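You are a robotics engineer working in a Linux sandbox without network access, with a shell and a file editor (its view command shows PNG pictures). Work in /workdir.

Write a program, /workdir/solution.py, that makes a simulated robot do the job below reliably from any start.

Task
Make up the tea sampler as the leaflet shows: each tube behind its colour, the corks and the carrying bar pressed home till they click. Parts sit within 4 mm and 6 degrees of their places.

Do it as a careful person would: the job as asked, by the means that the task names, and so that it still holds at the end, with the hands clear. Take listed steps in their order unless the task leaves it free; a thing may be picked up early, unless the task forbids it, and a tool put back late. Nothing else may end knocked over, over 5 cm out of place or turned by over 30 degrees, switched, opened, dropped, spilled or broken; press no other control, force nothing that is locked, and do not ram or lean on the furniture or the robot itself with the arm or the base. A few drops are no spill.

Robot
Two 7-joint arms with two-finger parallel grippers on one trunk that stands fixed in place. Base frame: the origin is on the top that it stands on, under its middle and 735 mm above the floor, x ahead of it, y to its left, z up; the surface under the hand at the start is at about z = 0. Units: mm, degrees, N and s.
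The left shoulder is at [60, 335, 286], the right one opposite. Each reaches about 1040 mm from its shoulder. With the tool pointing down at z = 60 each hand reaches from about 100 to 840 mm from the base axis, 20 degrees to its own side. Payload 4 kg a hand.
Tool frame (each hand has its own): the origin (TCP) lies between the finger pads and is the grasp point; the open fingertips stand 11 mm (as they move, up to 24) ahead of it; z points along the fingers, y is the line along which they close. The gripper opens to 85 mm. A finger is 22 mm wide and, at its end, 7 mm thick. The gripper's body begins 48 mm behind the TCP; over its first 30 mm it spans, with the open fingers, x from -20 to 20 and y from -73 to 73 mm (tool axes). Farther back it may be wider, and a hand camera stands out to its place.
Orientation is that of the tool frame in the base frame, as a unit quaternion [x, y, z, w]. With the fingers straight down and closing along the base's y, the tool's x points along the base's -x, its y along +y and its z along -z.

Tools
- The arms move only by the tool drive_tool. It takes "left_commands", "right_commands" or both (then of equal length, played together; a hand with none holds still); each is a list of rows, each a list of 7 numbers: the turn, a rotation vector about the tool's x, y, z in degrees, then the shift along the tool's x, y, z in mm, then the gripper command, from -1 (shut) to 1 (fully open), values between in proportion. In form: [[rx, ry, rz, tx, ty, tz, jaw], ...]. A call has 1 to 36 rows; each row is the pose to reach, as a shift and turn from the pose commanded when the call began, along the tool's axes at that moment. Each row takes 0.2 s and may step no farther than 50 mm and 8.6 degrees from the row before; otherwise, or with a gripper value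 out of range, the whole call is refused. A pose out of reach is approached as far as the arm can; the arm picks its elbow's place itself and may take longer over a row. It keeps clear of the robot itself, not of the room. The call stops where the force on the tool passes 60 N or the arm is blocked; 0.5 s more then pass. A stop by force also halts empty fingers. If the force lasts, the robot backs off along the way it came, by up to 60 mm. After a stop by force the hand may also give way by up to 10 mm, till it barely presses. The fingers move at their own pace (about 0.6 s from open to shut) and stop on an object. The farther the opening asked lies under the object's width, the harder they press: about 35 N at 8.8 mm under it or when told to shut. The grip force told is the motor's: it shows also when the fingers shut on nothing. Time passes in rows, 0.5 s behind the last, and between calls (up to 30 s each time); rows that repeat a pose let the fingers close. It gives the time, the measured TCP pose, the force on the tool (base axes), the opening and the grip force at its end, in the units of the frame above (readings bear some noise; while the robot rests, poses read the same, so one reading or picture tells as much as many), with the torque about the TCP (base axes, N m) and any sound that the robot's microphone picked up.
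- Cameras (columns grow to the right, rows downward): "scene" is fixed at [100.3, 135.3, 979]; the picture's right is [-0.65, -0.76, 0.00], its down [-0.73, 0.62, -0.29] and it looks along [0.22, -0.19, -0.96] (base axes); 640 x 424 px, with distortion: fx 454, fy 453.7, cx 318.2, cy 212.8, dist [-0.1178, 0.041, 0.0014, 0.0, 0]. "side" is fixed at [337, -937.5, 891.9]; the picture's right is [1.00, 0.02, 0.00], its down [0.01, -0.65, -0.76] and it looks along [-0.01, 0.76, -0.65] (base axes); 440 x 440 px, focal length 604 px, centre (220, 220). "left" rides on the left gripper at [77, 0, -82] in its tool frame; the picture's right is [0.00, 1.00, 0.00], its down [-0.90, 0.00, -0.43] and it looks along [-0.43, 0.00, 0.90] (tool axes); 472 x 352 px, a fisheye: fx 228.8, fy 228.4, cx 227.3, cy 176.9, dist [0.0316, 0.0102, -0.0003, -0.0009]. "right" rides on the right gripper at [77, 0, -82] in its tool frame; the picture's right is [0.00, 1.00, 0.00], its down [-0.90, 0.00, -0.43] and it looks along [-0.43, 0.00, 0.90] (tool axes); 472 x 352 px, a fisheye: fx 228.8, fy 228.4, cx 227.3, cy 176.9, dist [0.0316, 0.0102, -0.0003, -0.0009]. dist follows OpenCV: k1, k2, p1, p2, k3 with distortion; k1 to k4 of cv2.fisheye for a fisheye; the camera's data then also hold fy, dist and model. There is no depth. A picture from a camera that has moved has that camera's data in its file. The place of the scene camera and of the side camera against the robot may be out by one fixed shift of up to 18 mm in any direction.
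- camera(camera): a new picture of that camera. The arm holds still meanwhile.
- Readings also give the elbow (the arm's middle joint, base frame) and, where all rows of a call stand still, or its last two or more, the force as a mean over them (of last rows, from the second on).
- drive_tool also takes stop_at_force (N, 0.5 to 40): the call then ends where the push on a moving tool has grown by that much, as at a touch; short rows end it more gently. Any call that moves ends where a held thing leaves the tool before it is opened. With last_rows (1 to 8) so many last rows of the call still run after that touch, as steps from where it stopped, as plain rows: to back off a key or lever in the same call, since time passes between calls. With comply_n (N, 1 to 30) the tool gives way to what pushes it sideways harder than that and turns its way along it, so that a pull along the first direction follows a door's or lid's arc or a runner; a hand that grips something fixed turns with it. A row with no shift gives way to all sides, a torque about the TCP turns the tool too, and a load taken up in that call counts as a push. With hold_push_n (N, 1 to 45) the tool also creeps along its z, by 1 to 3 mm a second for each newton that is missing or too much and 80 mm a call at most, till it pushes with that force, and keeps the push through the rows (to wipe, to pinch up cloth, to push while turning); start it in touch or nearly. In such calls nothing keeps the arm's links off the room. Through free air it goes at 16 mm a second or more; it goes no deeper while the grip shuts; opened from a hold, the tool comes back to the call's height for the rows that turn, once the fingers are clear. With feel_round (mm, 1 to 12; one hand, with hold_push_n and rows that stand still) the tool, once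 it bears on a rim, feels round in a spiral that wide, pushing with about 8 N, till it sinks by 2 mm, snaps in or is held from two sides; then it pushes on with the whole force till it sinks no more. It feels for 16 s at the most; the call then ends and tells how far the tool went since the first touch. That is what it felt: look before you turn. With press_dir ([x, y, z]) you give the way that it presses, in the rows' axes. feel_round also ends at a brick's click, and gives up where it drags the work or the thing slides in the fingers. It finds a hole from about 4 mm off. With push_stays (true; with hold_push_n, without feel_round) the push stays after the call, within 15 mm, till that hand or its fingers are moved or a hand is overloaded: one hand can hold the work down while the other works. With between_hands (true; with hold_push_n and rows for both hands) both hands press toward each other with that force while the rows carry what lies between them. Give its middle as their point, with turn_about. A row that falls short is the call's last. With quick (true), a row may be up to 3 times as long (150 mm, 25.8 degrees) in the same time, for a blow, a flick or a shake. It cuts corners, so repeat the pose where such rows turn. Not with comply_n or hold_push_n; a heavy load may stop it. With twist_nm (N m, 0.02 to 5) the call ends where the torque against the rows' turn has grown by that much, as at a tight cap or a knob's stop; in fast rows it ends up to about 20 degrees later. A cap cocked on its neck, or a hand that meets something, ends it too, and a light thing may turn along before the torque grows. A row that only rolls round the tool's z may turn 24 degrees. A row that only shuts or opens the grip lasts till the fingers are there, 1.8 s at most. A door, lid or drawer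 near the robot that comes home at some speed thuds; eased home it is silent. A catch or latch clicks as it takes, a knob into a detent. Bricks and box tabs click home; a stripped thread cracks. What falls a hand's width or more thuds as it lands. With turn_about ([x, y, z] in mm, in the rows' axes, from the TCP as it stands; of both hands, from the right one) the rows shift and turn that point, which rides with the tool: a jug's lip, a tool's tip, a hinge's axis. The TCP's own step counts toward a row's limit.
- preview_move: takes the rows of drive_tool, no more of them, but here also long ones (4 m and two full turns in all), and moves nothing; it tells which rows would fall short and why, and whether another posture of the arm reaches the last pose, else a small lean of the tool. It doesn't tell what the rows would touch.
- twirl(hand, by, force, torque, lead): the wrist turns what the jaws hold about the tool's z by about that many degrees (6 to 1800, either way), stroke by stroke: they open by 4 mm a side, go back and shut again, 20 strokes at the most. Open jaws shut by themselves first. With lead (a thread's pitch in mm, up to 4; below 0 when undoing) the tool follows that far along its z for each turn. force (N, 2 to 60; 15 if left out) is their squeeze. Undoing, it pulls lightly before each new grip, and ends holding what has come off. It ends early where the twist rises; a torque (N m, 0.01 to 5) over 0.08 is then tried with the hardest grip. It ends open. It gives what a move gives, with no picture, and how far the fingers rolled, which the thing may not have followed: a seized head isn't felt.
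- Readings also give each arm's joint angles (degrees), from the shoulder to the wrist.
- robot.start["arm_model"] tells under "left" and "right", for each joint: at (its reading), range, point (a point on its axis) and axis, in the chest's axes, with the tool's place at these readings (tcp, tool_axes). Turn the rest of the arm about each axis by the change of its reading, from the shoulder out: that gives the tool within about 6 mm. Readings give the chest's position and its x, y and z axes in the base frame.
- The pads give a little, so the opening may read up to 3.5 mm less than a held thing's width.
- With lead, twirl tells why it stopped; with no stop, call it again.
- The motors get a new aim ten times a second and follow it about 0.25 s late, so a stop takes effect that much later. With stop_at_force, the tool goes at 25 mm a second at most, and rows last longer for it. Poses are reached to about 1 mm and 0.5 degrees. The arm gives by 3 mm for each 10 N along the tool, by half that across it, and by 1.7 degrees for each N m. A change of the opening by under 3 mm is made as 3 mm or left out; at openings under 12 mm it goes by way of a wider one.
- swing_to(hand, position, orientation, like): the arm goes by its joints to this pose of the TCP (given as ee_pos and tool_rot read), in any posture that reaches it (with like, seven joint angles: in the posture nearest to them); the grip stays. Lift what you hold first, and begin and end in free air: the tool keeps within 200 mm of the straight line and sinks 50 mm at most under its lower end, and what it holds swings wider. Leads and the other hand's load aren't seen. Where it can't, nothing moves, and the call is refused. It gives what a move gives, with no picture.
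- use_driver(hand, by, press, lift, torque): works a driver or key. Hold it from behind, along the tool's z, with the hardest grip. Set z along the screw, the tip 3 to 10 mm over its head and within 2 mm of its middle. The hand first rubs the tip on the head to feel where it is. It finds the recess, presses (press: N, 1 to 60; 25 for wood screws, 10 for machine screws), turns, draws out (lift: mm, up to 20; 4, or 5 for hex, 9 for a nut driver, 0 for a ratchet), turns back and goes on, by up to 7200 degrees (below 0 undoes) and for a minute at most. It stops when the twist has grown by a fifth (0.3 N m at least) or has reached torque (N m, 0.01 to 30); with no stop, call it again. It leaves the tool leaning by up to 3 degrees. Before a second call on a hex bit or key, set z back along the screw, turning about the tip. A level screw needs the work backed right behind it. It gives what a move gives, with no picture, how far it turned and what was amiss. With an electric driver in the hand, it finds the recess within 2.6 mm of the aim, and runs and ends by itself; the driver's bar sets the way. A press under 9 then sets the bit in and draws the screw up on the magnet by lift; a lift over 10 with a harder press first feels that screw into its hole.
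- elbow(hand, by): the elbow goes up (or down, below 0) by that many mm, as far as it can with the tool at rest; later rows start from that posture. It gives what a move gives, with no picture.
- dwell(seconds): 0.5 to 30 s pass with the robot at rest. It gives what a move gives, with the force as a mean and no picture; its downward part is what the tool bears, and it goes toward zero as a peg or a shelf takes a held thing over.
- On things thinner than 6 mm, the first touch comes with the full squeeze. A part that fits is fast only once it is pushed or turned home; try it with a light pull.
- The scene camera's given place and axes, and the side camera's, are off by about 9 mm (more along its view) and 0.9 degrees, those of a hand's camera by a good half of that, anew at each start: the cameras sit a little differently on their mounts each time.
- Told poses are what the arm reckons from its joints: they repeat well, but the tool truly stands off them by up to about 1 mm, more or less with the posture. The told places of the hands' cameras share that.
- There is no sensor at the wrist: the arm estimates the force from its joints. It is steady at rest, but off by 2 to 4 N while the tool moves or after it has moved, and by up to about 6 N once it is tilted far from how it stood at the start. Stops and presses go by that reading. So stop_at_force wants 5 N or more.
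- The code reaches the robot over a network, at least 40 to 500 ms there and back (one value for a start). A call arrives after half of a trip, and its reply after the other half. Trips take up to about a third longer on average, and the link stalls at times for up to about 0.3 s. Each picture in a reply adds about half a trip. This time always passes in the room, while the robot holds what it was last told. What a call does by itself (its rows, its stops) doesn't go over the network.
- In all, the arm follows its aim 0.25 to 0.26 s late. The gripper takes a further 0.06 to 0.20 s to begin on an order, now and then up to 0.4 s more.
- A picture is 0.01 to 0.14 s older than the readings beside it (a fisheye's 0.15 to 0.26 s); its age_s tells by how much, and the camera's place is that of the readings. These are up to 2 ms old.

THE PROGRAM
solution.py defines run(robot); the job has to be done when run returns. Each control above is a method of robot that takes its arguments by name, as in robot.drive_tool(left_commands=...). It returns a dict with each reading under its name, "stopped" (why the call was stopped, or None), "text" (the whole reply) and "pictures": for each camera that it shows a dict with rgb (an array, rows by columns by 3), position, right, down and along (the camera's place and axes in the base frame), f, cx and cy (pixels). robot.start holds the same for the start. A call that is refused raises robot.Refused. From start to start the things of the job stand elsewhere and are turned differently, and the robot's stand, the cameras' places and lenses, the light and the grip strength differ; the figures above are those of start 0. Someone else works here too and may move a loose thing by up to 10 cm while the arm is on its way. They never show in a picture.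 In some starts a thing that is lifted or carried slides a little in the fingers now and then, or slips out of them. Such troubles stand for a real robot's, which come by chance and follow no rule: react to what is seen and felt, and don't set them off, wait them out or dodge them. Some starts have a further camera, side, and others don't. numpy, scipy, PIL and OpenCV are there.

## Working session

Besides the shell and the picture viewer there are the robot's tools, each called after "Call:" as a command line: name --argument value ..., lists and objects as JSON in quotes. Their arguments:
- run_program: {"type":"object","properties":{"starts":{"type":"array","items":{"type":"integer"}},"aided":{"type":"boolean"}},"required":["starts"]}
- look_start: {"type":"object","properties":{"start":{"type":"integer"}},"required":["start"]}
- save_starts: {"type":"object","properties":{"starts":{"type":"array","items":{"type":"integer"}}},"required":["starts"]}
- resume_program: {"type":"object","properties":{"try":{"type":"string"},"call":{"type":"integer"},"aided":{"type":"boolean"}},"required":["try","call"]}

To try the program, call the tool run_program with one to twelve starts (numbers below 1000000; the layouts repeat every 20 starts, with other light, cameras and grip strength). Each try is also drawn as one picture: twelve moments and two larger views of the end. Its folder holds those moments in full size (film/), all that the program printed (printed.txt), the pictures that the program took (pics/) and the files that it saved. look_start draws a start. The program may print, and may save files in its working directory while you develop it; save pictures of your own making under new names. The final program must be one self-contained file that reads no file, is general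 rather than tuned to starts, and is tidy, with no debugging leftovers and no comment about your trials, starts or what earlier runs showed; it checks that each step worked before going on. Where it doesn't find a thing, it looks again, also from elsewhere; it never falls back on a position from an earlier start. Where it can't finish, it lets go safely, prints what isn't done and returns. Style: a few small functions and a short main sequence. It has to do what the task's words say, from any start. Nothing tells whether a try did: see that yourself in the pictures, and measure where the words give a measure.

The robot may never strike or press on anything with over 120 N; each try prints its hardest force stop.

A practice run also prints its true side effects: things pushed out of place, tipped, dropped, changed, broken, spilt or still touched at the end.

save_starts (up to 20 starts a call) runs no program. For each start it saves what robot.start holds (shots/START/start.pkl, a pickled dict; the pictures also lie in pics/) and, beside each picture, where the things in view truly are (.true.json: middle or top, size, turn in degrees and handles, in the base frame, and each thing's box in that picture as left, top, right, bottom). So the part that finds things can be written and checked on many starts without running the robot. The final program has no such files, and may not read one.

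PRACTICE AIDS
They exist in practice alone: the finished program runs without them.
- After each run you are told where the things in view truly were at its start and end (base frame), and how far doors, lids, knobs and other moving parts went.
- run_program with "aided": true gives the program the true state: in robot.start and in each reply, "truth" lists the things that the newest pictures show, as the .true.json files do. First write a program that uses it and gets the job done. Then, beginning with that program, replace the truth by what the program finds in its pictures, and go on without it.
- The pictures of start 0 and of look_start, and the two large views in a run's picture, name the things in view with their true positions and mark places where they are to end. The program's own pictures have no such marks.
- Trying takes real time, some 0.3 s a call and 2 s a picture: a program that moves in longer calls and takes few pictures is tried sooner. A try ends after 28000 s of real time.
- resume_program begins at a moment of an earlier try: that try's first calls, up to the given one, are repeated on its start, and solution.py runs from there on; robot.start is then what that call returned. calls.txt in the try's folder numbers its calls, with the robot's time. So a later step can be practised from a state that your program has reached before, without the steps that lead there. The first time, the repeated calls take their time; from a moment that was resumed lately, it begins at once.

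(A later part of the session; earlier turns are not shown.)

View /workdir/v/a.png

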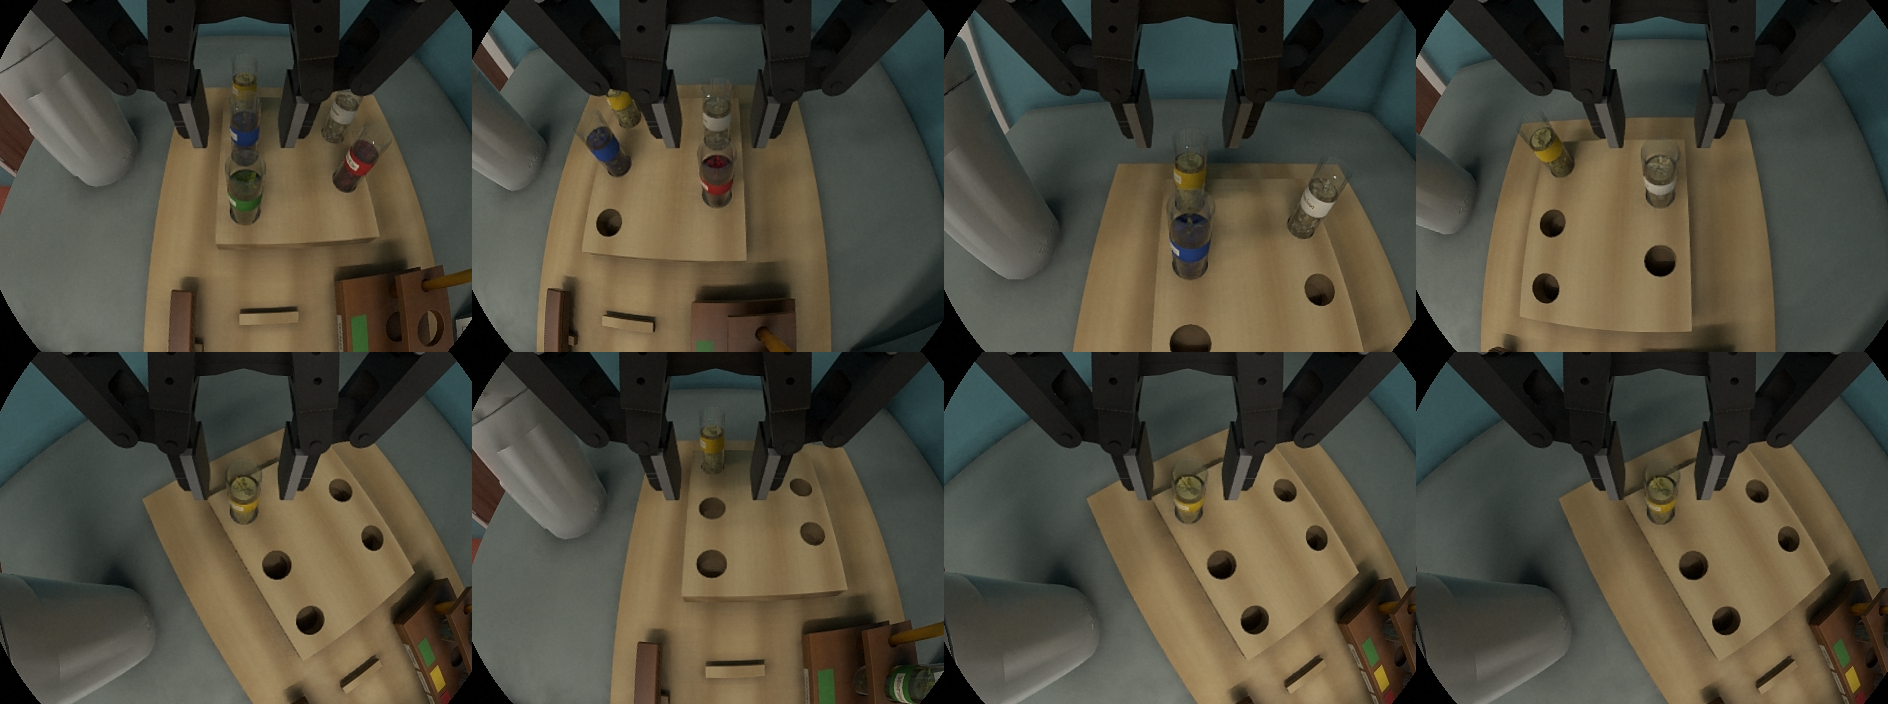

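```bash
cd /workdir && cat src/main.py
```

```text
"""Makes up the tea sampler: hole plate, five tubes, five corks, carrying bar.

Parts are found by matching their outlines to the edges in the hand cameras' pictures. Each
camera is first calibrated on the rack's colour labels. Units are mm, degrees and N.
"""
from collections import namedtuple
from contextlib import suppress
from itertools import product

import cv2
import numpy as np
from scipy import ndimage
from scipy.spatial.transform import Rotation

# The kit. A part's frame lies in the middle of its top, with y along its length; the rack's
# lies in its middle pocket, with the labels toward -x.
BOARD_Z, RACK_Z, POST_TOP_Z = 9.0, 33.0, 149.0
SLOTS = 43.0 * np.arange(-2, 3)
POST_Y, LABEL_X = 118.0, -39.0
FINGER_REACH = 23.0     # the fingertips stand this far beyond the TCP
CLEAR_Z = 200.0         # an empty hand passes over everything at this height
LEAST_REACH = 250.0     # the elbow can't fold the wrist nearer to the shoulder


class Setback(Exception):
    """A step didn't work."""


# ---------------------------------------------------------------- poses (4 x 4 matrices)

def motion(x=0.0, y=0.0, z=0.0, rx=0.0, ry=0.0, rz=0.0):
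    pose = np.eye(4)
    pose[:3, :3] = Rotation.from_rotvec([rx, ry, rz], degrees=True).as_matrix()
    pose[:3, 3] = x, y, z
    return pose


def carry(pose, points):
    return np.asarray(points) @ pose[:3, :3].T + pose[:3, 3]


def between(a, b):
    return np.linalg.inv(a) @ b


def heading(pose):
    return np.degrees(np.arctan2(-pose[0, 1], pose[1, 1]))


def level(pose, z, x=0.0, y=0.0, turn=0.0):
    """An upright pose at height z, shifted and turned in the plane of the given one."""
    return motion(*pose[:2, 3], z, rz=heading(pose)) @ motion(x, y, rz=turn)


def apart(a, b):
    return np.linalg.norm(a[:2, 3] - b[:2, 3])


# ---------------------------------------------------------------- outlines: rows of point and direction

def line(a, b, gap):
    a, b = np.array(a, float), np.array(b, float)
    length = np.linalg.norm(b - a)
    count = max(3, int(length / gap))
    along = (np.arange(count)[:, None] + 1) / (count + 1)
    return np.hstack([a + along * (b - a), np.tile((b - a) / length, (count, 1))])


def box(x, y, z, width, length, gap_across, gap_along):
    corners = [(x + i * width / 2, y + j * length / 2, z) for i, j in ((1, 1), (-1, 1), (-1, -1), (1, -1))]
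    return np.vstack([line(corners[k - 1], corners[k], gap_across if k % 2 else gap_along) for k in range(4)])


def ring(y, z, radius, count):
    a = np.arange(count) * 2 * np.pi / count
    return np.column_stack([radius * np.cos(a), y + radius * np.sin(a), 0 * a + z, -np.sin(a), np.cos(a), 0 * a])


def labels_outline(eye):
    return np.vstack([box(LABEL_X, y, 0, 14.4, 34.4, 3, 3) for y in SLOTS])


def plate_outline(eye):
    return np.vstack([box(0, 0, 0, 44, 260, 6, 6)] + [ring(y, 0, 13.3, 28) for y in SLOTS]
                     + [ring(y, 0, 4.5, 10) for y in (-POST_Y, POST_Y)])


def tube_outline(eye):
    """The two edges of the colour band, as far as they face the eye; from right above, the rim too."""
    band = np.vstack([ring(0, z, 12.7, 40) for z in (-24, -42)])
    facing = ((eye[:2] - band[:, :2]) * band[:, :2]).sum(1) > 0
    return band[facing] if facing.any() else np.vstack([band, ring(0, 0, 12.3, 40)])


def cork_outline(eye):
    return ring(0, -1, 12.9, 36)


def bar_outline(eye):
    return box(0, 0, -1.2, 17.8, 259.2, 1.5, 6)


# match: the least score that counts as seen. width, opening: of the fingers on it and round it. depth: from top to foot.
# grip: the TCP above the top. rest_z, seat_z: the top as laid out and when home. entry_z: where
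# the foot meets its place. area: where to look for it first, from the rack.
Part = namedtuple("Part", "name outline match long clicks width opening depth grip rest_z entry_z seat_z area")
PLATE = Part("hole plate", plate_outline, 0.5, True, False, 44, 53, 8, 9, 25, POST_TOP_Z, 75, (-110, 0))
TUBE = Part("tube", tube_outline, 0.3, False, False, 25, 39, 95, 1, 104, 75, 122, (-80, 260))
CORK = Part("cork", cork_outline, 0.42, False, True, 27, 40, 26, 10, 35, 122, 136, (-80, -265))
BAR = Part("carrying bar", bar_outline, 0.55, True, True, 18, 32, 17, 9, 34, POST_TOP_Z, 155.5, (-170, 0))


# ---------------------------------------------------------------- seeing

def camera_pose(picture):
    pose = motion(*picture["position"])
    pose[:3, :3] = Rotation.from_matrix(np.column_stack([picture[k] for k in ("right", "down", "along")])).as_matrix()
    return pose


class View:
    """A picture from a hand's camera, with the hand's pose and opening at that moment."""

    def __init__(self, picture, hand):
        self.lens, self.rgb = picture, picture["rgb"].astype(np.float32)
        self.camera, self.mount, self.opening = hand.camera, hand.mount, hand.width
        self.hand = camera_pose(picture) @ np.linalg.inv(hand.camera)
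        self.hand[:3, 3] = hand.pose[:3, 3]

    @property
    def pose(self):
        return self.hand @ self.camera @ motion(*self.mount)

    def project(self, points):
        q = carry(np.linalg.inv(self.pose), points)
        off_axis = np.hypot(q[..., 0], q[..., 1]) + 1e-9
        angle = np.arctan2(off_axis, q[..., 2])
        gain = angle * np.polyval([*self.lens["dist"][::-1], 1], angle ** 2) / off_axis
        return np.stack([self.lens["cx"] + self.lens["f"] * gain * q[..., 0],
                         self.lens["cy"] + self.lens["fy"] * gain * q[..., 1]], -1)

    def visible(self, points):
        """Which points lie in the picture and not behind the gripper."""
        pixels = self.project(points)
        seen = np.all((pixels > 5) & (pixels < np.array(self.rgb.shape[1::-1]) - 6), -1)
        seen &= np.linalg.norm(pixels - [self.lens["cx"], self.lens["cy"]], axis=-1) < 1.04 * self.lens["f"]
        eye = between(self.hand, self.pose)[:3, 3]
        rays = carry(np.linalg.inv(self.hand), points) - eye
        for x in (-12, 0, 12):
            share = (x - eye[0]) / np.maximum(rays[..., 0], 1e-6)
            aside = abs(eye[1] + share * rays[..., 1]) - self.opening / 2
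            up = eye[2] + share * rays[..., 2] + 25.5 - 12 * (self.opening / 85) ** 2
            finger = (up > 0) & (aside > -1) & (aside < 11 + 1.2 * np.maximum(up - 20, 0))
            seen &= ~((share < 1) & (finger | (up > 72)))
        return seen

    def colours(self, pixels):
        return np.stack([ndimage.map_coordinates(self.rgb[..., c], [pixels[..., 1], pixels[..., 0]], order=1)
                         for c in range(3)], -1)

    def edge_field(self, grid):
        """Edges on a grid of points, as complex numbers: twice their direction, and of size 1 if clear."""
        flat = cv2.remap(np.log(self.rgb + 25), self.project(grid).astype(np.float32), None, cv2.INTER_LINEAR)
        flat = cv2.GaussianBlur(flat, None, 0.8)
        slope = np.gradient(flat, axis=0) + 1j * np.gradient(flat, axis=1)
        return self.visible(grid) * (slope ** 2).sum(-1) / ((abs(slope) ** 2).sum(-1) + 0.025 ** 2)

    def trace(self, outline, pose, reach):
        """Outline points with an edge within reach, its pixels and normals, and how many were tried."""
        rows = outline(between(pose, self.pose)[:3, 3])
        rows = rows[self.visible(carry(pose, rows[:, :3]))]
        pixels = self.project(carry(pose, rows[:, :3]))
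        along = self.project(carry(pose, rows[:, :3] + 0.1 * rows[:, 3:])) - pixels
        along /= np.linalg.norm(along, axis=1, keepdims=True) + 1e-12
        normal = along[:, ::-1] * [1, -1]
        steps = np.arange(-reach - 1, reach + 1.1, 0.5)
        across = pixels[:, None] + normal[:, None] * steps[:, None]
        profile = np.log(sum(self.colours(across + k * along[:, None]) for k in (-1, 0, 1)) / 3 + 60)
        slope = np.linalg.norm(ndimage.gaussian_filter1d(profile, 1.2, 1, order=1, mode="nearest"), axis=2)
        peak = np.argmax(slope[:, 2:-2], 1) + 2
        a, b, c = (slope[np.arange(len(peak)), peak + k] for k in (-1, 0, 1))
        offset = steps[peak] + 0.25 * (a - c) / np.minimum(a - 2 * b + c, -1e-9)
        found = (b >= a) & (b >= c) & (b > 0.01)
        return rows[found, :3], (pixels + normal * offset[:, None])[found], normal[found], len(rows)


def search(views, outline, around, span, turns=(0,), count=1, cell=1.0):
    """The best places for an outline within span (x, y) of a pose and level with it, with scores."""
    rows = outline(np.array([0.0, 0.0, 1e4]))
    half = int(np.linalg.norm(rows[:, :2], axis=1).max() / cell) + 2
    xs, ys = (cell * np.arange(-int(s / cell) - half, int(s / cell) + half + 1) for s in span)
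    grid = np.stack(np.meshgrid(xs, ys, [0.0], indexing="ij"), -1)[:, :, 0]
    scores = np.zeros((len(turns), len(xs), len(ys)), np.float32)
    for z in np.unique(rows[:, 2]):
        field = sum(view.edge_field(carry(around, grid + [0, 0, z])) for view in views) / len(views)
        layer = rows[rows[:, 2] == z]
        for score, turn in zip(scores, turns):
            spin = np.exp(1j * np.radians(turn))
            spots = (layer[:, 0] + 1j * layer[:, 1]) * spin / cell + half * (1 + 1j)
            kernel = np.zeros((2 * half + 1,) * 2, complex)
            np.add.at(kernel, (np.rint(spots.real).astype(int), np.rint(spots.imag).astype(int)),
                      -((layer[:, 3] + 1j * layer[:, 4]) * spin) ** 2 / len(rows))
            for side in (np.real, np.imag):
                score += cv2.filter2D(np.float32(side(field)), -1, np.float32(side(kernel)))
    scores, grid = scores[:, half:-half, half:-half], grid[half:-half, half:-half]
    places = []
    for _ in range(count):
        k, i, j = np.unravel_index(np.argmax(scores), scores.shape)
        places.append((around @ motion(*grid[i, j], rz=turns[k]), float(scores[k, i, j])))
        scores[:, np.linalg.norm(grid - grid[i, j], axis=-1) < 22] = -1
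    return places


def solve(misfit, start, slack, tolerance):
    """Robust least squares. Each unknown is held to zero within about its slack; no slack fixes it."""
    slack, x = np.array(slack, float), np.array(start, float)
    free = np.flatnonzero(slack)
    hold = slack[free] ** -2.0
    for _ in range(4):
        errors = misfit(x)
        slopes = np.column_stack([(misfit(x + 1e-3 * np.eye(len(x))[k]) - errors) / 1e-3 for k in free])
        weighted = slopes.T / (1 + (errors / tolerance) ** 2)
        x[free] -= np.linalg.solve(weighted @ slopes + np.diag(hold), weighted @ errors + hold * x[free])
    return x


def edge_errors(views, traces, pose):
    return np.concatenate([((view.project(carry(pose, points)) - pixels) * normals).sum(1)
                           for view, (points, pixels, normals, _) in zip(views, traces)])


def refine(views, outline, pose, slack):
    """Fits a pose to the edges, with slack on its own axes. Also gives the share of the outline that fits."""
    change = np.zeros(6)
    for reach in (3, 2, 2):
        traces = [view.trace(outline, pose @ motion(*change), reach) for view in views]
        change = solve(lambda c: edge_errors(views, traces, pose @ motion(*c)), change, slack, reach / 5)
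    pose = pose @ motion(*change)
    return pose, np.sum(abs(edge_errors(views, traces, pose)) < 0.7) / max(30, sum(trace[3] for trace in traces))


def locate(views, outline, around, span, slack, turns=(0,), lifts=(0,), cell=1.0):
    """The outline's exact pose near a guess, and its score."""
    places = [search(views, outline, around @ motion(z=lift), span, turns, cell=cell)[0] for lift in lifts]
    pose, score = max(places, key=lambda place: place[1])
    return refine(views, outline, pose, slack)[0], score


def tints(view, points):
    """Colours apart from their brightness."""
    logs = np.log(view.colours(view.project(points)) + 12)
    return logs - logs.mean(-1, keepdims=True)


def colour_gaps(view, tube, label_tints):
    """How far a tube's band is from each label's colour."""
    eye = between(tube, view.pose)[:2, 3]
    band = np.vstack([ring(0, z, 12.7, 40)[:, :3] for z in (-29, -33, -37)])
    band = band[band[:, :2] @ eye > 0.7 * 12.7 * np.linalg.norm(eye)]
    return np.percentile(np.linalg.norm(tints(view, carry(tube, band))[:, None] - label_tints, axis=2), 35, axis=0)


# ---------------------------------------------------------------- moving

class Hand:
    """One arm. In its poses the wrist lies toward z, the camera toward -x, and the fingers close along y."""

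    TOOL = motion(ry=180)

    def __init__(self, robot, side, turn):
        self.robot, self.side, self.turn = robot, side, turn
        self.reply = robot.start
        self.aim, self.adrift, self.opening, self.posture = self.pose, False, 85.0, self.joints
        self.camera = between(self.pose, camera_pose(robot.start["pictures"][side]))
        self.mount = np.zeros(6)
        arm = robot.start["arm_model"][side]
        self.shoulder = np.add(robot.start["chest position"], arm["point"][1])
        self.wrist = [0, 0, np.linalg.norm(np.subtract(arm["tcp"], arm["point"][5]))]
        self.rack = self.label_tints = self.held_width = self.taken_at = None
        self.clicked = False

    @property
    def pose(self):
        tool = motion(*self.reply[self.side + "_ee_pos"])
        tool[:3, :3] = Rotation.from_quat(self.reply[self.side + "_tool_rot"]).as_matrix()
        return tool @ self.TOOL

    @property
    def joints(self):
        return list(self.reply[self.side + "_joint angles"])

    @property
    def width(self):
        return self.reply[self.side + "_grip_width"]

    def reach(self, pose):
        return np.linalg.norm(carry(pose, self.wrist) - self.shoulder)

    def call(self, control, **arguments):
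        try:
            return getattr(self.robot, control)(**arguments)
        except self.robot.Refused as refusal:
            raise Setback(f"{control} was refused: {refusal}")

    def look(self):
        return View(self.call("camera", camera=self.side)["pictures"][self.side], self)

    def move(self, goal=None, opening=None, step=40.0, rest=1, **guard):
        """Goes straight to a pose. With a guard it may end at a touch; else it has to arrive."""
        goal = self.aim if goal is None else goal
        if opening is not None:
            self.opening, self.held_width = opening, None
        change = between(self.aim @ self.TOOL, goal @ self.TOOL)
        way = np.r_[Rotation.from_matrix(change[:3, :3]).as_rotvec(degrees=True), change[:3, 3]]
        count = int(np.ceil(max(1, np.linalg.norm(way[:3]) / 7.5, np.linalg.norm(way[3:]) / step)))
        rows = [[*(way * min(1, k / count)).tolist(), self.opening / 42.5 - 1] for k in range(1, count + rest + 1)]
        self.reply = self.call("drive_tool", **{self.side + "_commands": rows}, **guard)
        self.clicked |= any(word in self.reply["text"].partition("heard:")[2] for word in ("snap", "click"))
        stopped = self.reply["stopped"]
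        short = not self.adrift and np.linalg.norm((self.pose - goal)[:3, 3]) > 6
        self.adrift |= bool(stopped or short or "hold_push_n" in guard)
        self.aim = self.pose if self.adrift else goal
        if self.held_width and (self.width < self.held_width - 3 or "left the tool" in (stopped or "")):
            self.held_width = None
            raise Setback("it slipped from the fingers")
        if not guard and (stopped or short):
            raise Setback(stopped or f"the {self.side} arm fell short")

    def push(self, force, **more):
        """Presses straight down, however the hand is tilted."""
        down = -(self.aim @ self.TOOL)[2, :3]
        self.move(rest=5, hold_push_n=force, press_dir=down.tolist(), **more)

    def rise(self, z):
        """Goes straight up. After a touch the arm's aim is uncertain, so up there it is set anew."""
        if self.aim[2, 3] < z - 1:
            self.move(motion(z=z - self.aim[2, 3]) @ self.aim)
        if self.adrift:
            self.aim[2, 3] = max(z, self.aim[2, 3])
            tool = self.aim @ self.TOOL
            self.reply = self.call("swing_to", hand=self.side, position=tool[:3, 3].tolist(),
                                   orientation=Rotation.from_matrix(tool[:3, :3]).as_quat().tolist(),
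                                   like=self.posture if self.held_width is None else self.joints)
            self.adrift = False

    def travel(self, goal, opening=None, clear=CLEAR_Z):
        """Goes to a pose by way of a height that is clear of the kit."""
        self.rise(clear)
        self.move(motion(z=max(0, clear - goal[2, 3])) @ goal, opening)
        if goal[2, 3] < clear - 1:
            self.move(goal)

    def park(self):
        self.travel(level(self.rack, 300, 0, 300 * np.sign(self.turn)))


# ---------------------------------------------------------------- finding things

def sight_rack(view, around, span):
    """The rack's rough pose, or None."""
    rack, score = locate([view], labels_outline, level(around, RACK_Z), span, [9, 9, 0, 0, 0, 3],
                         turns=range(-45, 46, 3), cell=2.0)
    return rack if score > 0.76 else None


def find_rack(left, right):
    """Looks at the pictures from the start, then from further places."""
    ahead = motion(400)
    for hand in (left, right):
        rack = sight_rack(View(hand.robot.start["pictures"][hand.side], hand), ahead, (250, 350))
        if rack is not None:
            return rack
    for x, y in ((330, 130), (250, 200), (420, 200)):
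        for hand in (left, right):
            hand.travel(motion(x, y * np.sign(hand.turn), 360), clear=300)
        for hand in (left, right):
            rack = sight_rack(hand.look(), ahead, (250, 350))
            if rack is not None:
                return rack
    raise Setback("the rack can't be seen")


def calibrate(hand):
    """Fits the camera's mount and the rack's pose to views of the labels from several sides."""
    views, racks, s = [], [], np.sign(hand.turn)
    for x, y, z, turn in ((-20, 40, 280, 0), (-30, 110, 200, 0), (-30, -70, 200, 0), (-30, 0, 200, -45),
                          (-30, 0, 200, 45), (-110, 0, 200, 90), (0, 0, 200, 90)):
        hand.travel(level(hand.rack, z, x, s * y, s * turn), opening=85)
        view = hand.look()
        rack, score = locate([view], labels_outline, hand.rack, (30, 30), [9, 9, 9, 1, 1, 3],
                             turns=(-2, 0, 2), lifts=(-12, -4, 4, 12), cell=1.5)
        if score < 0.76:
            return False
        views.append(view)
        racks.append(rack)

    def misfit(x):
        hand.mount[:] = x[6:]
        return edge_errors(views, traces, hand.rack @ motion(*x[:6]))

    x = np.r_[np.zeros(6), hand.mount]
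    for tolerance in (20, 1, 0.4):
        traces = [view.trace(labels_outline, rack, 2) for view, rack in zip(views, racks)]
        x = solve(misfit, x, [50, 50, 0, 0, 0, 10, 10, 10, 10, 1, 1, 1], tolerance)
        racks = [hand.rack @ motion(*x[:6])] * len(views)
    fits = np.mean(abs(misfit(x)) < 1) > 0.8
    hand.rack, hand.posture = racks[0], hand.joints
    hand.label_tints = np.array([np.median([tints(view, carry(hand.rack, box(LABEL_X, y, 0, 7, 24, 2, 2)[:, :3]))
                                            for view in views], axis=(0, 1)) for y in SLOTS])
    return fits


def refind_rack(hand, clear=CLEAR_Z):
    for x, y in ((-130, 0), (20, 60), (-60, -60)):
        goal = hand.aim.copy()
        goal[:3, 3] = level(hand.rack, 320, x, y)[:3, 3]
        hand.travel(goal, clear=clear)
        rack = sight_rack(hand.look(), hand.rack, (150, 150))
        if rack is not None:
            hand.rack = rack
            return
    raise Setback("the rack can't be seen")


def look_at_rack(hand, spot, clear=CLEAR_Z):
    """Takes a picture from a pose in the rack's frame, and brings the rack's pose up to date with it."""
    for _ in range(2):
        hand.travel(level(hand.rack, 0) @ spot, clear=clear)
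        view = hand.look()
        rack, share = refine([view], labels_outline, hand.rack, [3, 3, 0, 0, 0, 0.3])
        if share > 0.6:
            hand.rack = rack
            return view
        refind_rack(hand, clear)
    raise Setback("the rack's labels don't show")


def prepare(hand, rack):
    hand.rack = rack
    for _ in range(3):
        if calibrate(hand):
            return
        refind_rack(hand)
    raise Setback(f"the {hand.side} camera can't be calibrated")


def on_rack(pose, rack):
    x, y = between(rack, pose)[:2, 3]
    return abs(x + 8) < 45 and abs(y) < 140


def find(hand, part, attempt):
    """All loose parts of a kind, the clearest first. Each further attempt looks from elsewhere."""
    area = level(hand.rack, part.rest_z, *part.area)
    x, y, z = ((70, 0, 240), (60, -60, 320), (90, 50, 320))[attempt % 3]
    views = []
    for turn in (0, hand.turn):
        hand.travel(level(area, z, x, y, turn), opening=85)
        views.append(hand.look())
    if part.long:
        places = search(views, part.outline, area, (130, 140), np.arange(-60, 61, 1.5), 4, cell=1.5)
    else:
        places = search(views, part.outline, area, (160, 170), count=12)
    return [pose for pose, score in places if score > 0.85 * part.match and not on_rack(pose, hand.rack)]


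# ---------------------------------------------------------------- handling the parts

def room_for_hand(hand, grasp, others):
    """How far the fingers stay from other corks, and the camera and the gripper from the rack."""
    fingers = carry(grasp, [(x, y, -15) for x in (-8, 0, 8) for y in (-25, 25)])
    gaps = [np.linalg.norm(fingers[:, :2] - other[:2, 3], axis=1).min() - 20 for other in others]
    bulk = carry(between(hand.rack, grasp), [(-77, 0, 82), (0, -35, 60), (0, 35, 60), (0, 0, 110)])
    return min(*gaps, 6, np.hypot(bulk[:, 0], np.maximum(abs(bulk[:, 1]) - POST_Y, 0)).min() - 45)


def choose_grip(hand, part, pose, others, attempt):
    """The hand's turn and tilt on a part: as upright as the arm's reach and the neighbours allow."""
    def cost(grip):
        turn, tilt = grip
        grasp = grasp_of(part, pose, motion(rz=turn) @ motion(ry=tilt))
        crowding = -4 * room_for_hand(hand, grasp, others) if part is CORK else 0
        return abs(tilt) + abs(turn - hand.turn) / 6 + 5 * max(0, LEAST_REACH - hand.reach(grasp)) + crowding

    if part is CORK:
        grips = product(range(-120, 31, 30), range(0, 26, 5))
    else:
        grips = product((hand.turn,) if part.long else (90, 75, 60), (0,) if part.long else range(-20, 21, 5))
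    grips = sorted(grips, key=cost)
    turns = list(dict.fromkeys(turn for turn, _ in grips))
    turn, tilt = next(grip for grip in grips if grip[0] == turns[attempt % 3 if part is CORK else 0])
    return motion(rz=turn) @ motion(ry=tilt)


def grasp_of(part, pose, grip):
    return level(pose, max(pose[2, 3] + part.grip, BOARD_Z + FINGER_REACH)) @ grip


def inspect(hand, part, pose, grip):
    """Looks at a part from just above it. Gives its exact pose and the picture."""
    views = []
    if part.long:
        hand.travel(level(pose, CLEAR_Z, 0, 30) @ grip, opening=85)
        views.append(hand.look())
    back = -0.25 * carry(grip, hand.wrist)
    hand.travel(motion(z=40) @ grasp_of(part, pose @ motion(*back[:2]), grip), part.opening)
    views.append(hand.look())
    lifts, turns = ((0, -4, -8), (-2, -1, 0, 1, 2)) if part.long else ((0,), (0,))
    slack = [5, 5, 3, 1, 0.2, 2] if part.long else [5, 5, 0, 0, 0, 0]
    pose, score = locate(views[-1:], part.outline, pose, (10, 10), slack, turns, lifts)
    if score < part.match:
        raise Setback("it isn't where it was seen")
    return refine(views, part.outline, pose, slack)[0], views[-1]


def pick(hand, part, pose, grip):
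    """Grips and lifts a part. Gives its pose in the hand, with the fingers closing along its x."""
    grasp = grasp_of(part, pose, grip)
    hand.move(motion(z=26) @ grasp)
    hand.move(grasp, step=5, stop_at_force=8)
    if hand.pose[2, 3] > grasp[2, 3] + 4:
        raise Setback("the fingers didn't get down to it")
    hand.move(opening=0)
    if not -4.5 < hand.width - part.width < 3:
        hand.move(opening=part.opening)
        raise Setback("the fingers missed it")
    held = between(hand.pose, level(pose, pose[2, 3], turn=heading(grip) - hand.turn if part is CORK else 0))
    held[1, 3] = 0
    hand.held_width, hand.taken_at = hand.width, grasp
    hand.move(motion(z=30) @ hand.aim, step=15)
    return held


def carrying_height(part):
    return max(CLEAR_Z, POST_TOP_Z + 18 + part.depth + part.grip)


def see_held(view, part, held):
    """The part's pose in the hand, as it may have slid."""
    along = 3 if part is PLATE else 0
    pose, _ = locate([view], part.outline, view.hand @ held, (2 * part.long, 2 * along),
                     [1, along, 3, 2 * part.long, 0, part.long], lifts=range(2, -13, -2))
    return between(view.hand, pose)


def line_up(hand, part, held, slot):
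    """Sees the part and the rack in one picture. Gives the part's pose in the hand."""
    z = max(CLEAR_Z - part.grip, part.entry_z + 20 + part.depth)
    spot = motion(-130 if part is PLATE else 0, slot, z) @ np.linalg.inv(held)
    return see_held(look_at_rack(hand, spot, carrying_height(part)), part, held)


def lower(hand, part, held, slot):
    """Lowers the held part into its place, feeling for the hole if it lands beside it."""
    def gap(held):
        return (hand.pose @ held)[2, 3] - part.seat_z

    home = level(hand.rack, part.seat_z, 0, slot) @ np.linalg.inv(held)
    entry = part.entry_z + part.depth - part.seat_z
    hand.move(motion(z=max(entry + 10, hand.aim[2, 3] - home[2, 3])) @ home)
    hand.move(motion(z=entry + 10) @ home)
    hand.move(motion(z=-8) @ home, step=4, stop_at_force=8)
    if gap(held) > 3:
        held = see_held(hand.look(), part, held)
    if gap(held) > entry - 3:
        hand.push(10, feel_round=4)
    return gap(held) < 3.5


def press(hand):
    """Pushes harder and harder till it clicks."""
    for force in (12, 18, 24, 30, 38):
        if not hand.clicked:
            hand.push(force)
    return hand.clicked


def is_in_place(hand, part, slot):
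    """Whether the part shows in its place, from above or else from a second side."""
    for x, y in ((0, 0), (-15, -20 * np.sign(hand.turn))):
        view = look_at_rack(hand, motion(x, slot + y, CLEAR_Z + 30 * part.long, rz=hand.turn))
        place = level(hand.rack, part.seat_z, 0, slot)
        pose, score = locate([view], part.outline, place, (2, 2), [1, 1, 0, 0, 0, 0])
        if part is TUBE:
            if colour_gaps(view, pose, hand.label_tints)[list(SLOTS).index(slot)] < 0.27:
                return True
        elif score > 0.9 * part.match:
            return True
    return False


def tamp(hand, part, slot):
    """Presses a part that lies in its place with the shut fingers. Tells whether it clicked."""
    top = level(hand.rack, part.seat_z + FINGER_REACH, 0, slot, hand.turn)
    hand.travel(motion(z=20) @ top, opening=0)
    hand.move(motion(z=-6) @ top, step=3, stop_at_force=8)
    return press(hand)


def put_back(hand, part):
    """Sets a part that is still held down where it was taken."""
    if hand.held_width:
        hand.travel(motion(z=30) @ hand.taken_at, clear=carrying_height(part))
        hand.move(motion(z=-3) @ hand.taken_at, step=4, stop_at_force=8)
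        hand.move(opening=part.opening, rest=2)


def fetch(hand, part, free, attempt):
    """Finds and lifts a part of a kind. Gives its pose in the hand and the free slot that it belongs in."""
    found = find(hand, part, attempt)
    if not found:
        raise Setback("none is in sight")
    grip = choose_grip(hand, part, found[0], found[1:5], attempt)
    pose, view = inspect(hand, part, found[0], grip)
    slot = SLOTS[np.argmin(colour_gaps(view, pose, hand.label_tints))] if part is TUBE else free[0]
    if slot not in free:
        raise Setback("its colour doesn't match a free place")
    return pick(hand, part, pose, grip), slot


def fit_one(hand, part, free, attempt):
    """One attempt at one part. Gives the slot that it is home in, or None."""
    slot, hand.clicked = None, False
    try:
        held, slot = fetch(hand, part, free, attempt)
        if not any(lower(hand, part, line_up(hand, part, held, slot), slot) for _ in range(3)):
            raise Setback("it doesn't go in")
        if part.clicks:
            press(hand)
        hand.move(opening=part.opening + 3, rest=2)
    except Setback as setback:
        print(f"{part.name}: {setback}")
        put_back(hand, part)
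    if slot is None or not is_in_place(hand, part, slot):
        return None
    if part.clicks and not (hand.clicked or tamp(hand, part, slot)):
        print(f"{part.name}: pressed in, but no click was heard")
    return slot


def fit_all(hand, part, slots):
    free = list(slots)
    while free:
        attempts = (fit_one(hand, part, free, attempt) for attempt in range(6))
        slot = next((slot for slot in attempts if slot is not None), None)
        if slot is None:
            raise Setback(f"no success with the {part.name}")
        free.remove(slot)


def run(robot):
    left, right = Hand(robot, "left", 90), Hand(robot, "right", -90)
    to_do = [(right, PLATE, [0]), (left, TUBE, SLOTS), (right, CORK, SLOTS), (right, BAR, [0])]
    try:
        left.rack = right.rack = find_rack(left, right)
        left.park()
        while to_do:
            hand, part, slots = to_do[0]
            if hand.label_tints is None:
                prepare(hand, right.rack)
            fit_all(hand, part, slots)
            to_do.pop(0)
            if not to_do or to_do[0][0] is not hand:
                hand.park()
        print("The tea sampler is made up.")
    except Setback as setback:
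        print(f"Stopped ({setback}). Not done: {', '.join(part.name for _, part, _ in to_do)}.")
        for hand in (left, right):
            with suppress(Setback):
                hand.rise(300)
```

```bash
cd /workdir && cat src/debug.py && cat build.sh && cat off.py && ls runs
```

```text
# ---- development logging (not part of the final program)
import pickle as _pk, inspect as _in, traceback as _tb
np.set_printoptions(precision=2,suppress=True,linewidth=200)
_log=open('log.txt','w'); _n=[0,0]; _truth=[None]
def _w(*a): print(*a,file=_log,flush=True)
def _six(p): return np.r_[p[:3,3],Rotation.from_matrix(p[:3,:3]).as_rotvec(degrees=True)]
def _who():
    return [f.function for f in _in.stack(0)[2:] if f.function not in('call','push','look_at_rack','move','rise','travel','look','<genexpr>','_call','_look','_f')][0]
_c0=Hand.call
def _call(self,control,**a):
    _n[1]+=1
    r=_c0(self,control,**a); s=self.side
    if control=='camera':
        _truth[0]=r.get('truth'); return r
    extra=[l[:260].replace('the force on the tool changed by as much as was asked; the commanded pose now lies on the row\'s line, as far along as the tool got','touch') for l in r['text'].split('\n') if not l.startswith(('left_','right_','chest','time_s'))]
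    g={k:v for k,v in a.items() if k in('stop_at_force','hold_push_n','feel_round')}
    _w(f"#{_n[1]} {r['time_s']} {s[0]} {_who()} {control if control!='drive_tool' else ''}",g or '',r[s+'_ee_pos'],'F',r[s+'_contact_force'],'w',r[s+'_grip_width'],r[s+'_gripper_force'],'el',np.round(r[s+'_elbow']).astype(int),'j',' '.join(f'{a:.0f}' for a in r[s+'_joint angles']),extra or '')
    return r
Hand.call=_call
_l0=Hand.look
def _look(self):
    v=_l0(self); _n[0]+=1; name=f'{_n[0]:03d}_{self.side[0]}_{_who()}'
    _pk.dump(dict(pic=v.lens,p=v.hand[:3,3],camera=self.camera,mount=self.mount.copy(),width=self.width,rack=self.rack,truth=_truth[0],tints=self.label_tints),open(name+'.pkl','wb'))
    _w(f'#{_n[1]} PIC',name); return v
Hand.look=_look
def _wrap(name,show):
    f0=globals()[name]
    def _f(*a,**k):
        r=f0(*a,**k); _w('   ',name,show(r,*a,**k)); return r
    globals()[name]=_f
def _near(p):
    c=[t for t in (_truth[0] or []) if 'board' not in t['name'] and 'leaflet' not in t['name']]
    if not c: return ''
    t=min(c,key=lambda t:np.linalg.norm(np.array([*t['centre'][:2],t['foot_top_z'][1]])-p[:3,3]))
    return f"TRUE {t['name']} d {p[:3,3]-np.array([*t['centre'][:2],t['foot_top_z'][1]])} yaw {t['yaw']} tilt {t['tilt']}"
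_wrap('locate',lambda r,v,o,around,*a,**k:f"{o.__name__} {_six(r[0])} score {r[1]:.2f} d {_six(between(around,r[0]))} {_near(r[0]) if o is not labels_outline else ''}")
_wrap('search',lambda r,v,o,*a,**k:' '.join(f"({p[0,3]:.0f},{p[1,3]:.0f}):{s:.2f}" for p,s in r) if len(r)>1 else '')
_s1=search
def search(v,o,around,span,turns=(0,),count=1,cell=1.0):
    return (_s1 if count>1 else _s1.__closure__[0].cell_contents)(v,o,around,span,turns,count,cell=cell)
_wrap('calibrate',lambda r,h:f"{r} rack {_six(h.rack)} mount {h.mount}")
_wrap('pick',lambda r,h,part,p,g:f"{part.name} held {_six(r)}")
_wrap('see_held',lambda r,v,part,held:f"{part.name} slid {_six(between(held,r))}")
_wrap('colour_gaps',lambda r,*a:f"{r}")
_wrap('lower',lambda r,h,part,held,slot:f"{part.name} {r} off {between(level(h.rack,part.seat_z,0,slot),h.pose@held)[:3,3]} clicked {h.clicked}")
_wrap('choose_grip',lambda r,h,part,p,*a:f'turn {heading(r):.0f} tilt {np.degrees(np.arcsin(-r[2,0])):.0f} reach {h.reach(grasp_of(part,p,r)):.0f}')
_wrap('press',lambda r,h:f'{r}')
_wrap('look_at_rack',lambda r,h,*a:f"rack {_six(h.rack)[[0,1,5]]} share {refine([r],labels_outline,h.rack,[3,3,0,0,0,.3])[1]:.2f}")
_wrap('is_in_place',lambda r,h,part,slot:f"{part.name} {slot} {r}")
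_p0=print
def print(*a,**k):
    _p0(*a,**k)
    if 'file' not in k: _w('PRINT',*a)
_r0=run
def run(robot):
    _pk.dump(dict(robot.start),open('start.pkl','wb'))
    _r0(robot)
#!/bin/bash
cd /workdir; if [ "$1" = final ]; then cp src/main.py solution.py; else cat src/main.py src/debug.py $2 > solution.py; fi; python3 -m py_compile solution.py
import pickle,glob,sys,time,os,types
exec(open('/workdir/src/main.py').read())
np.set_printoptions(precision=2,suppress=True,linewidth=170)
FLIP=motion(ry=180)
CAM=FLIP@motion(77,0,-82); CAM[:3,:3]=FLIP[:3,:3]@Rotation.from_matrix(np.array([[0,1,0],[-.902,0,-.4317],[-.4317,0,.902]]).T).as_matrix()
def load(f,mount,w=85):
    d=pickle.load(open(f,'rb'))
    h=types.SimpleNamespace(camera=d.get('camera',CAM),mount=mount if mount is not None else d['mount'],width=d.get('width',w),pose=motion(*d['p']))
    v=View(d['pic'],h); v.d=d; v.f=f
    return v
def save(f,im): cv2.imwrite(f,np.clip(im,0,255).astype(np.uint8)[:,:,::-1])
STARTS=[0,1,2,3,5,8,10,16]
def files(s,pat): return sorted(glob.glob(f'/workdir/runs/008_start{s}/*{pat}.pkl'))
def truth(s): return pickle.load(open(f'/workdir/runs/008_start{s}/start.pkl','rb'))['truth']
def get(T,name,near=None):
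    c=[t for t in T if t['name']==name]
    if not c: return None
    return min(c,key=lambda t:np.linalg.norm(np.array(t['centre'])-near)) if near is not None else c[0]
def draw(v,items,sc=3):
    im=cv2.resize(v.rgb,None,fx=sc,fy=sc,interpolation=cv2.INTER_CUBIC)
    for outline,pose in items:
        rows=outline(carry(np.linalg.inv(pose),v.pose[:3,3]))
        for u in (v.project(carry(pose,rows[:,:3]))+.5)*sc-.5: cv2.circle(im,(int(round(u[0])),int(round(u[1]))),1,(0,255,255),-1)
    return im
def xyz(p): return np.r_[p[:3,3],heading(p)]
def six(p): return np.r_[p[:3,3],Rotation.from_matrix(p[:3,:3]).as_rotvec(degrees=True)]
002_start5
003_start0
004_start0
005_start0
006_start0
007_start0
008_start0
008_start1
008_start10
008_start16
008_start2
008_start3
008_start5
008_start8
009_start8
010_start8
011_start8
```

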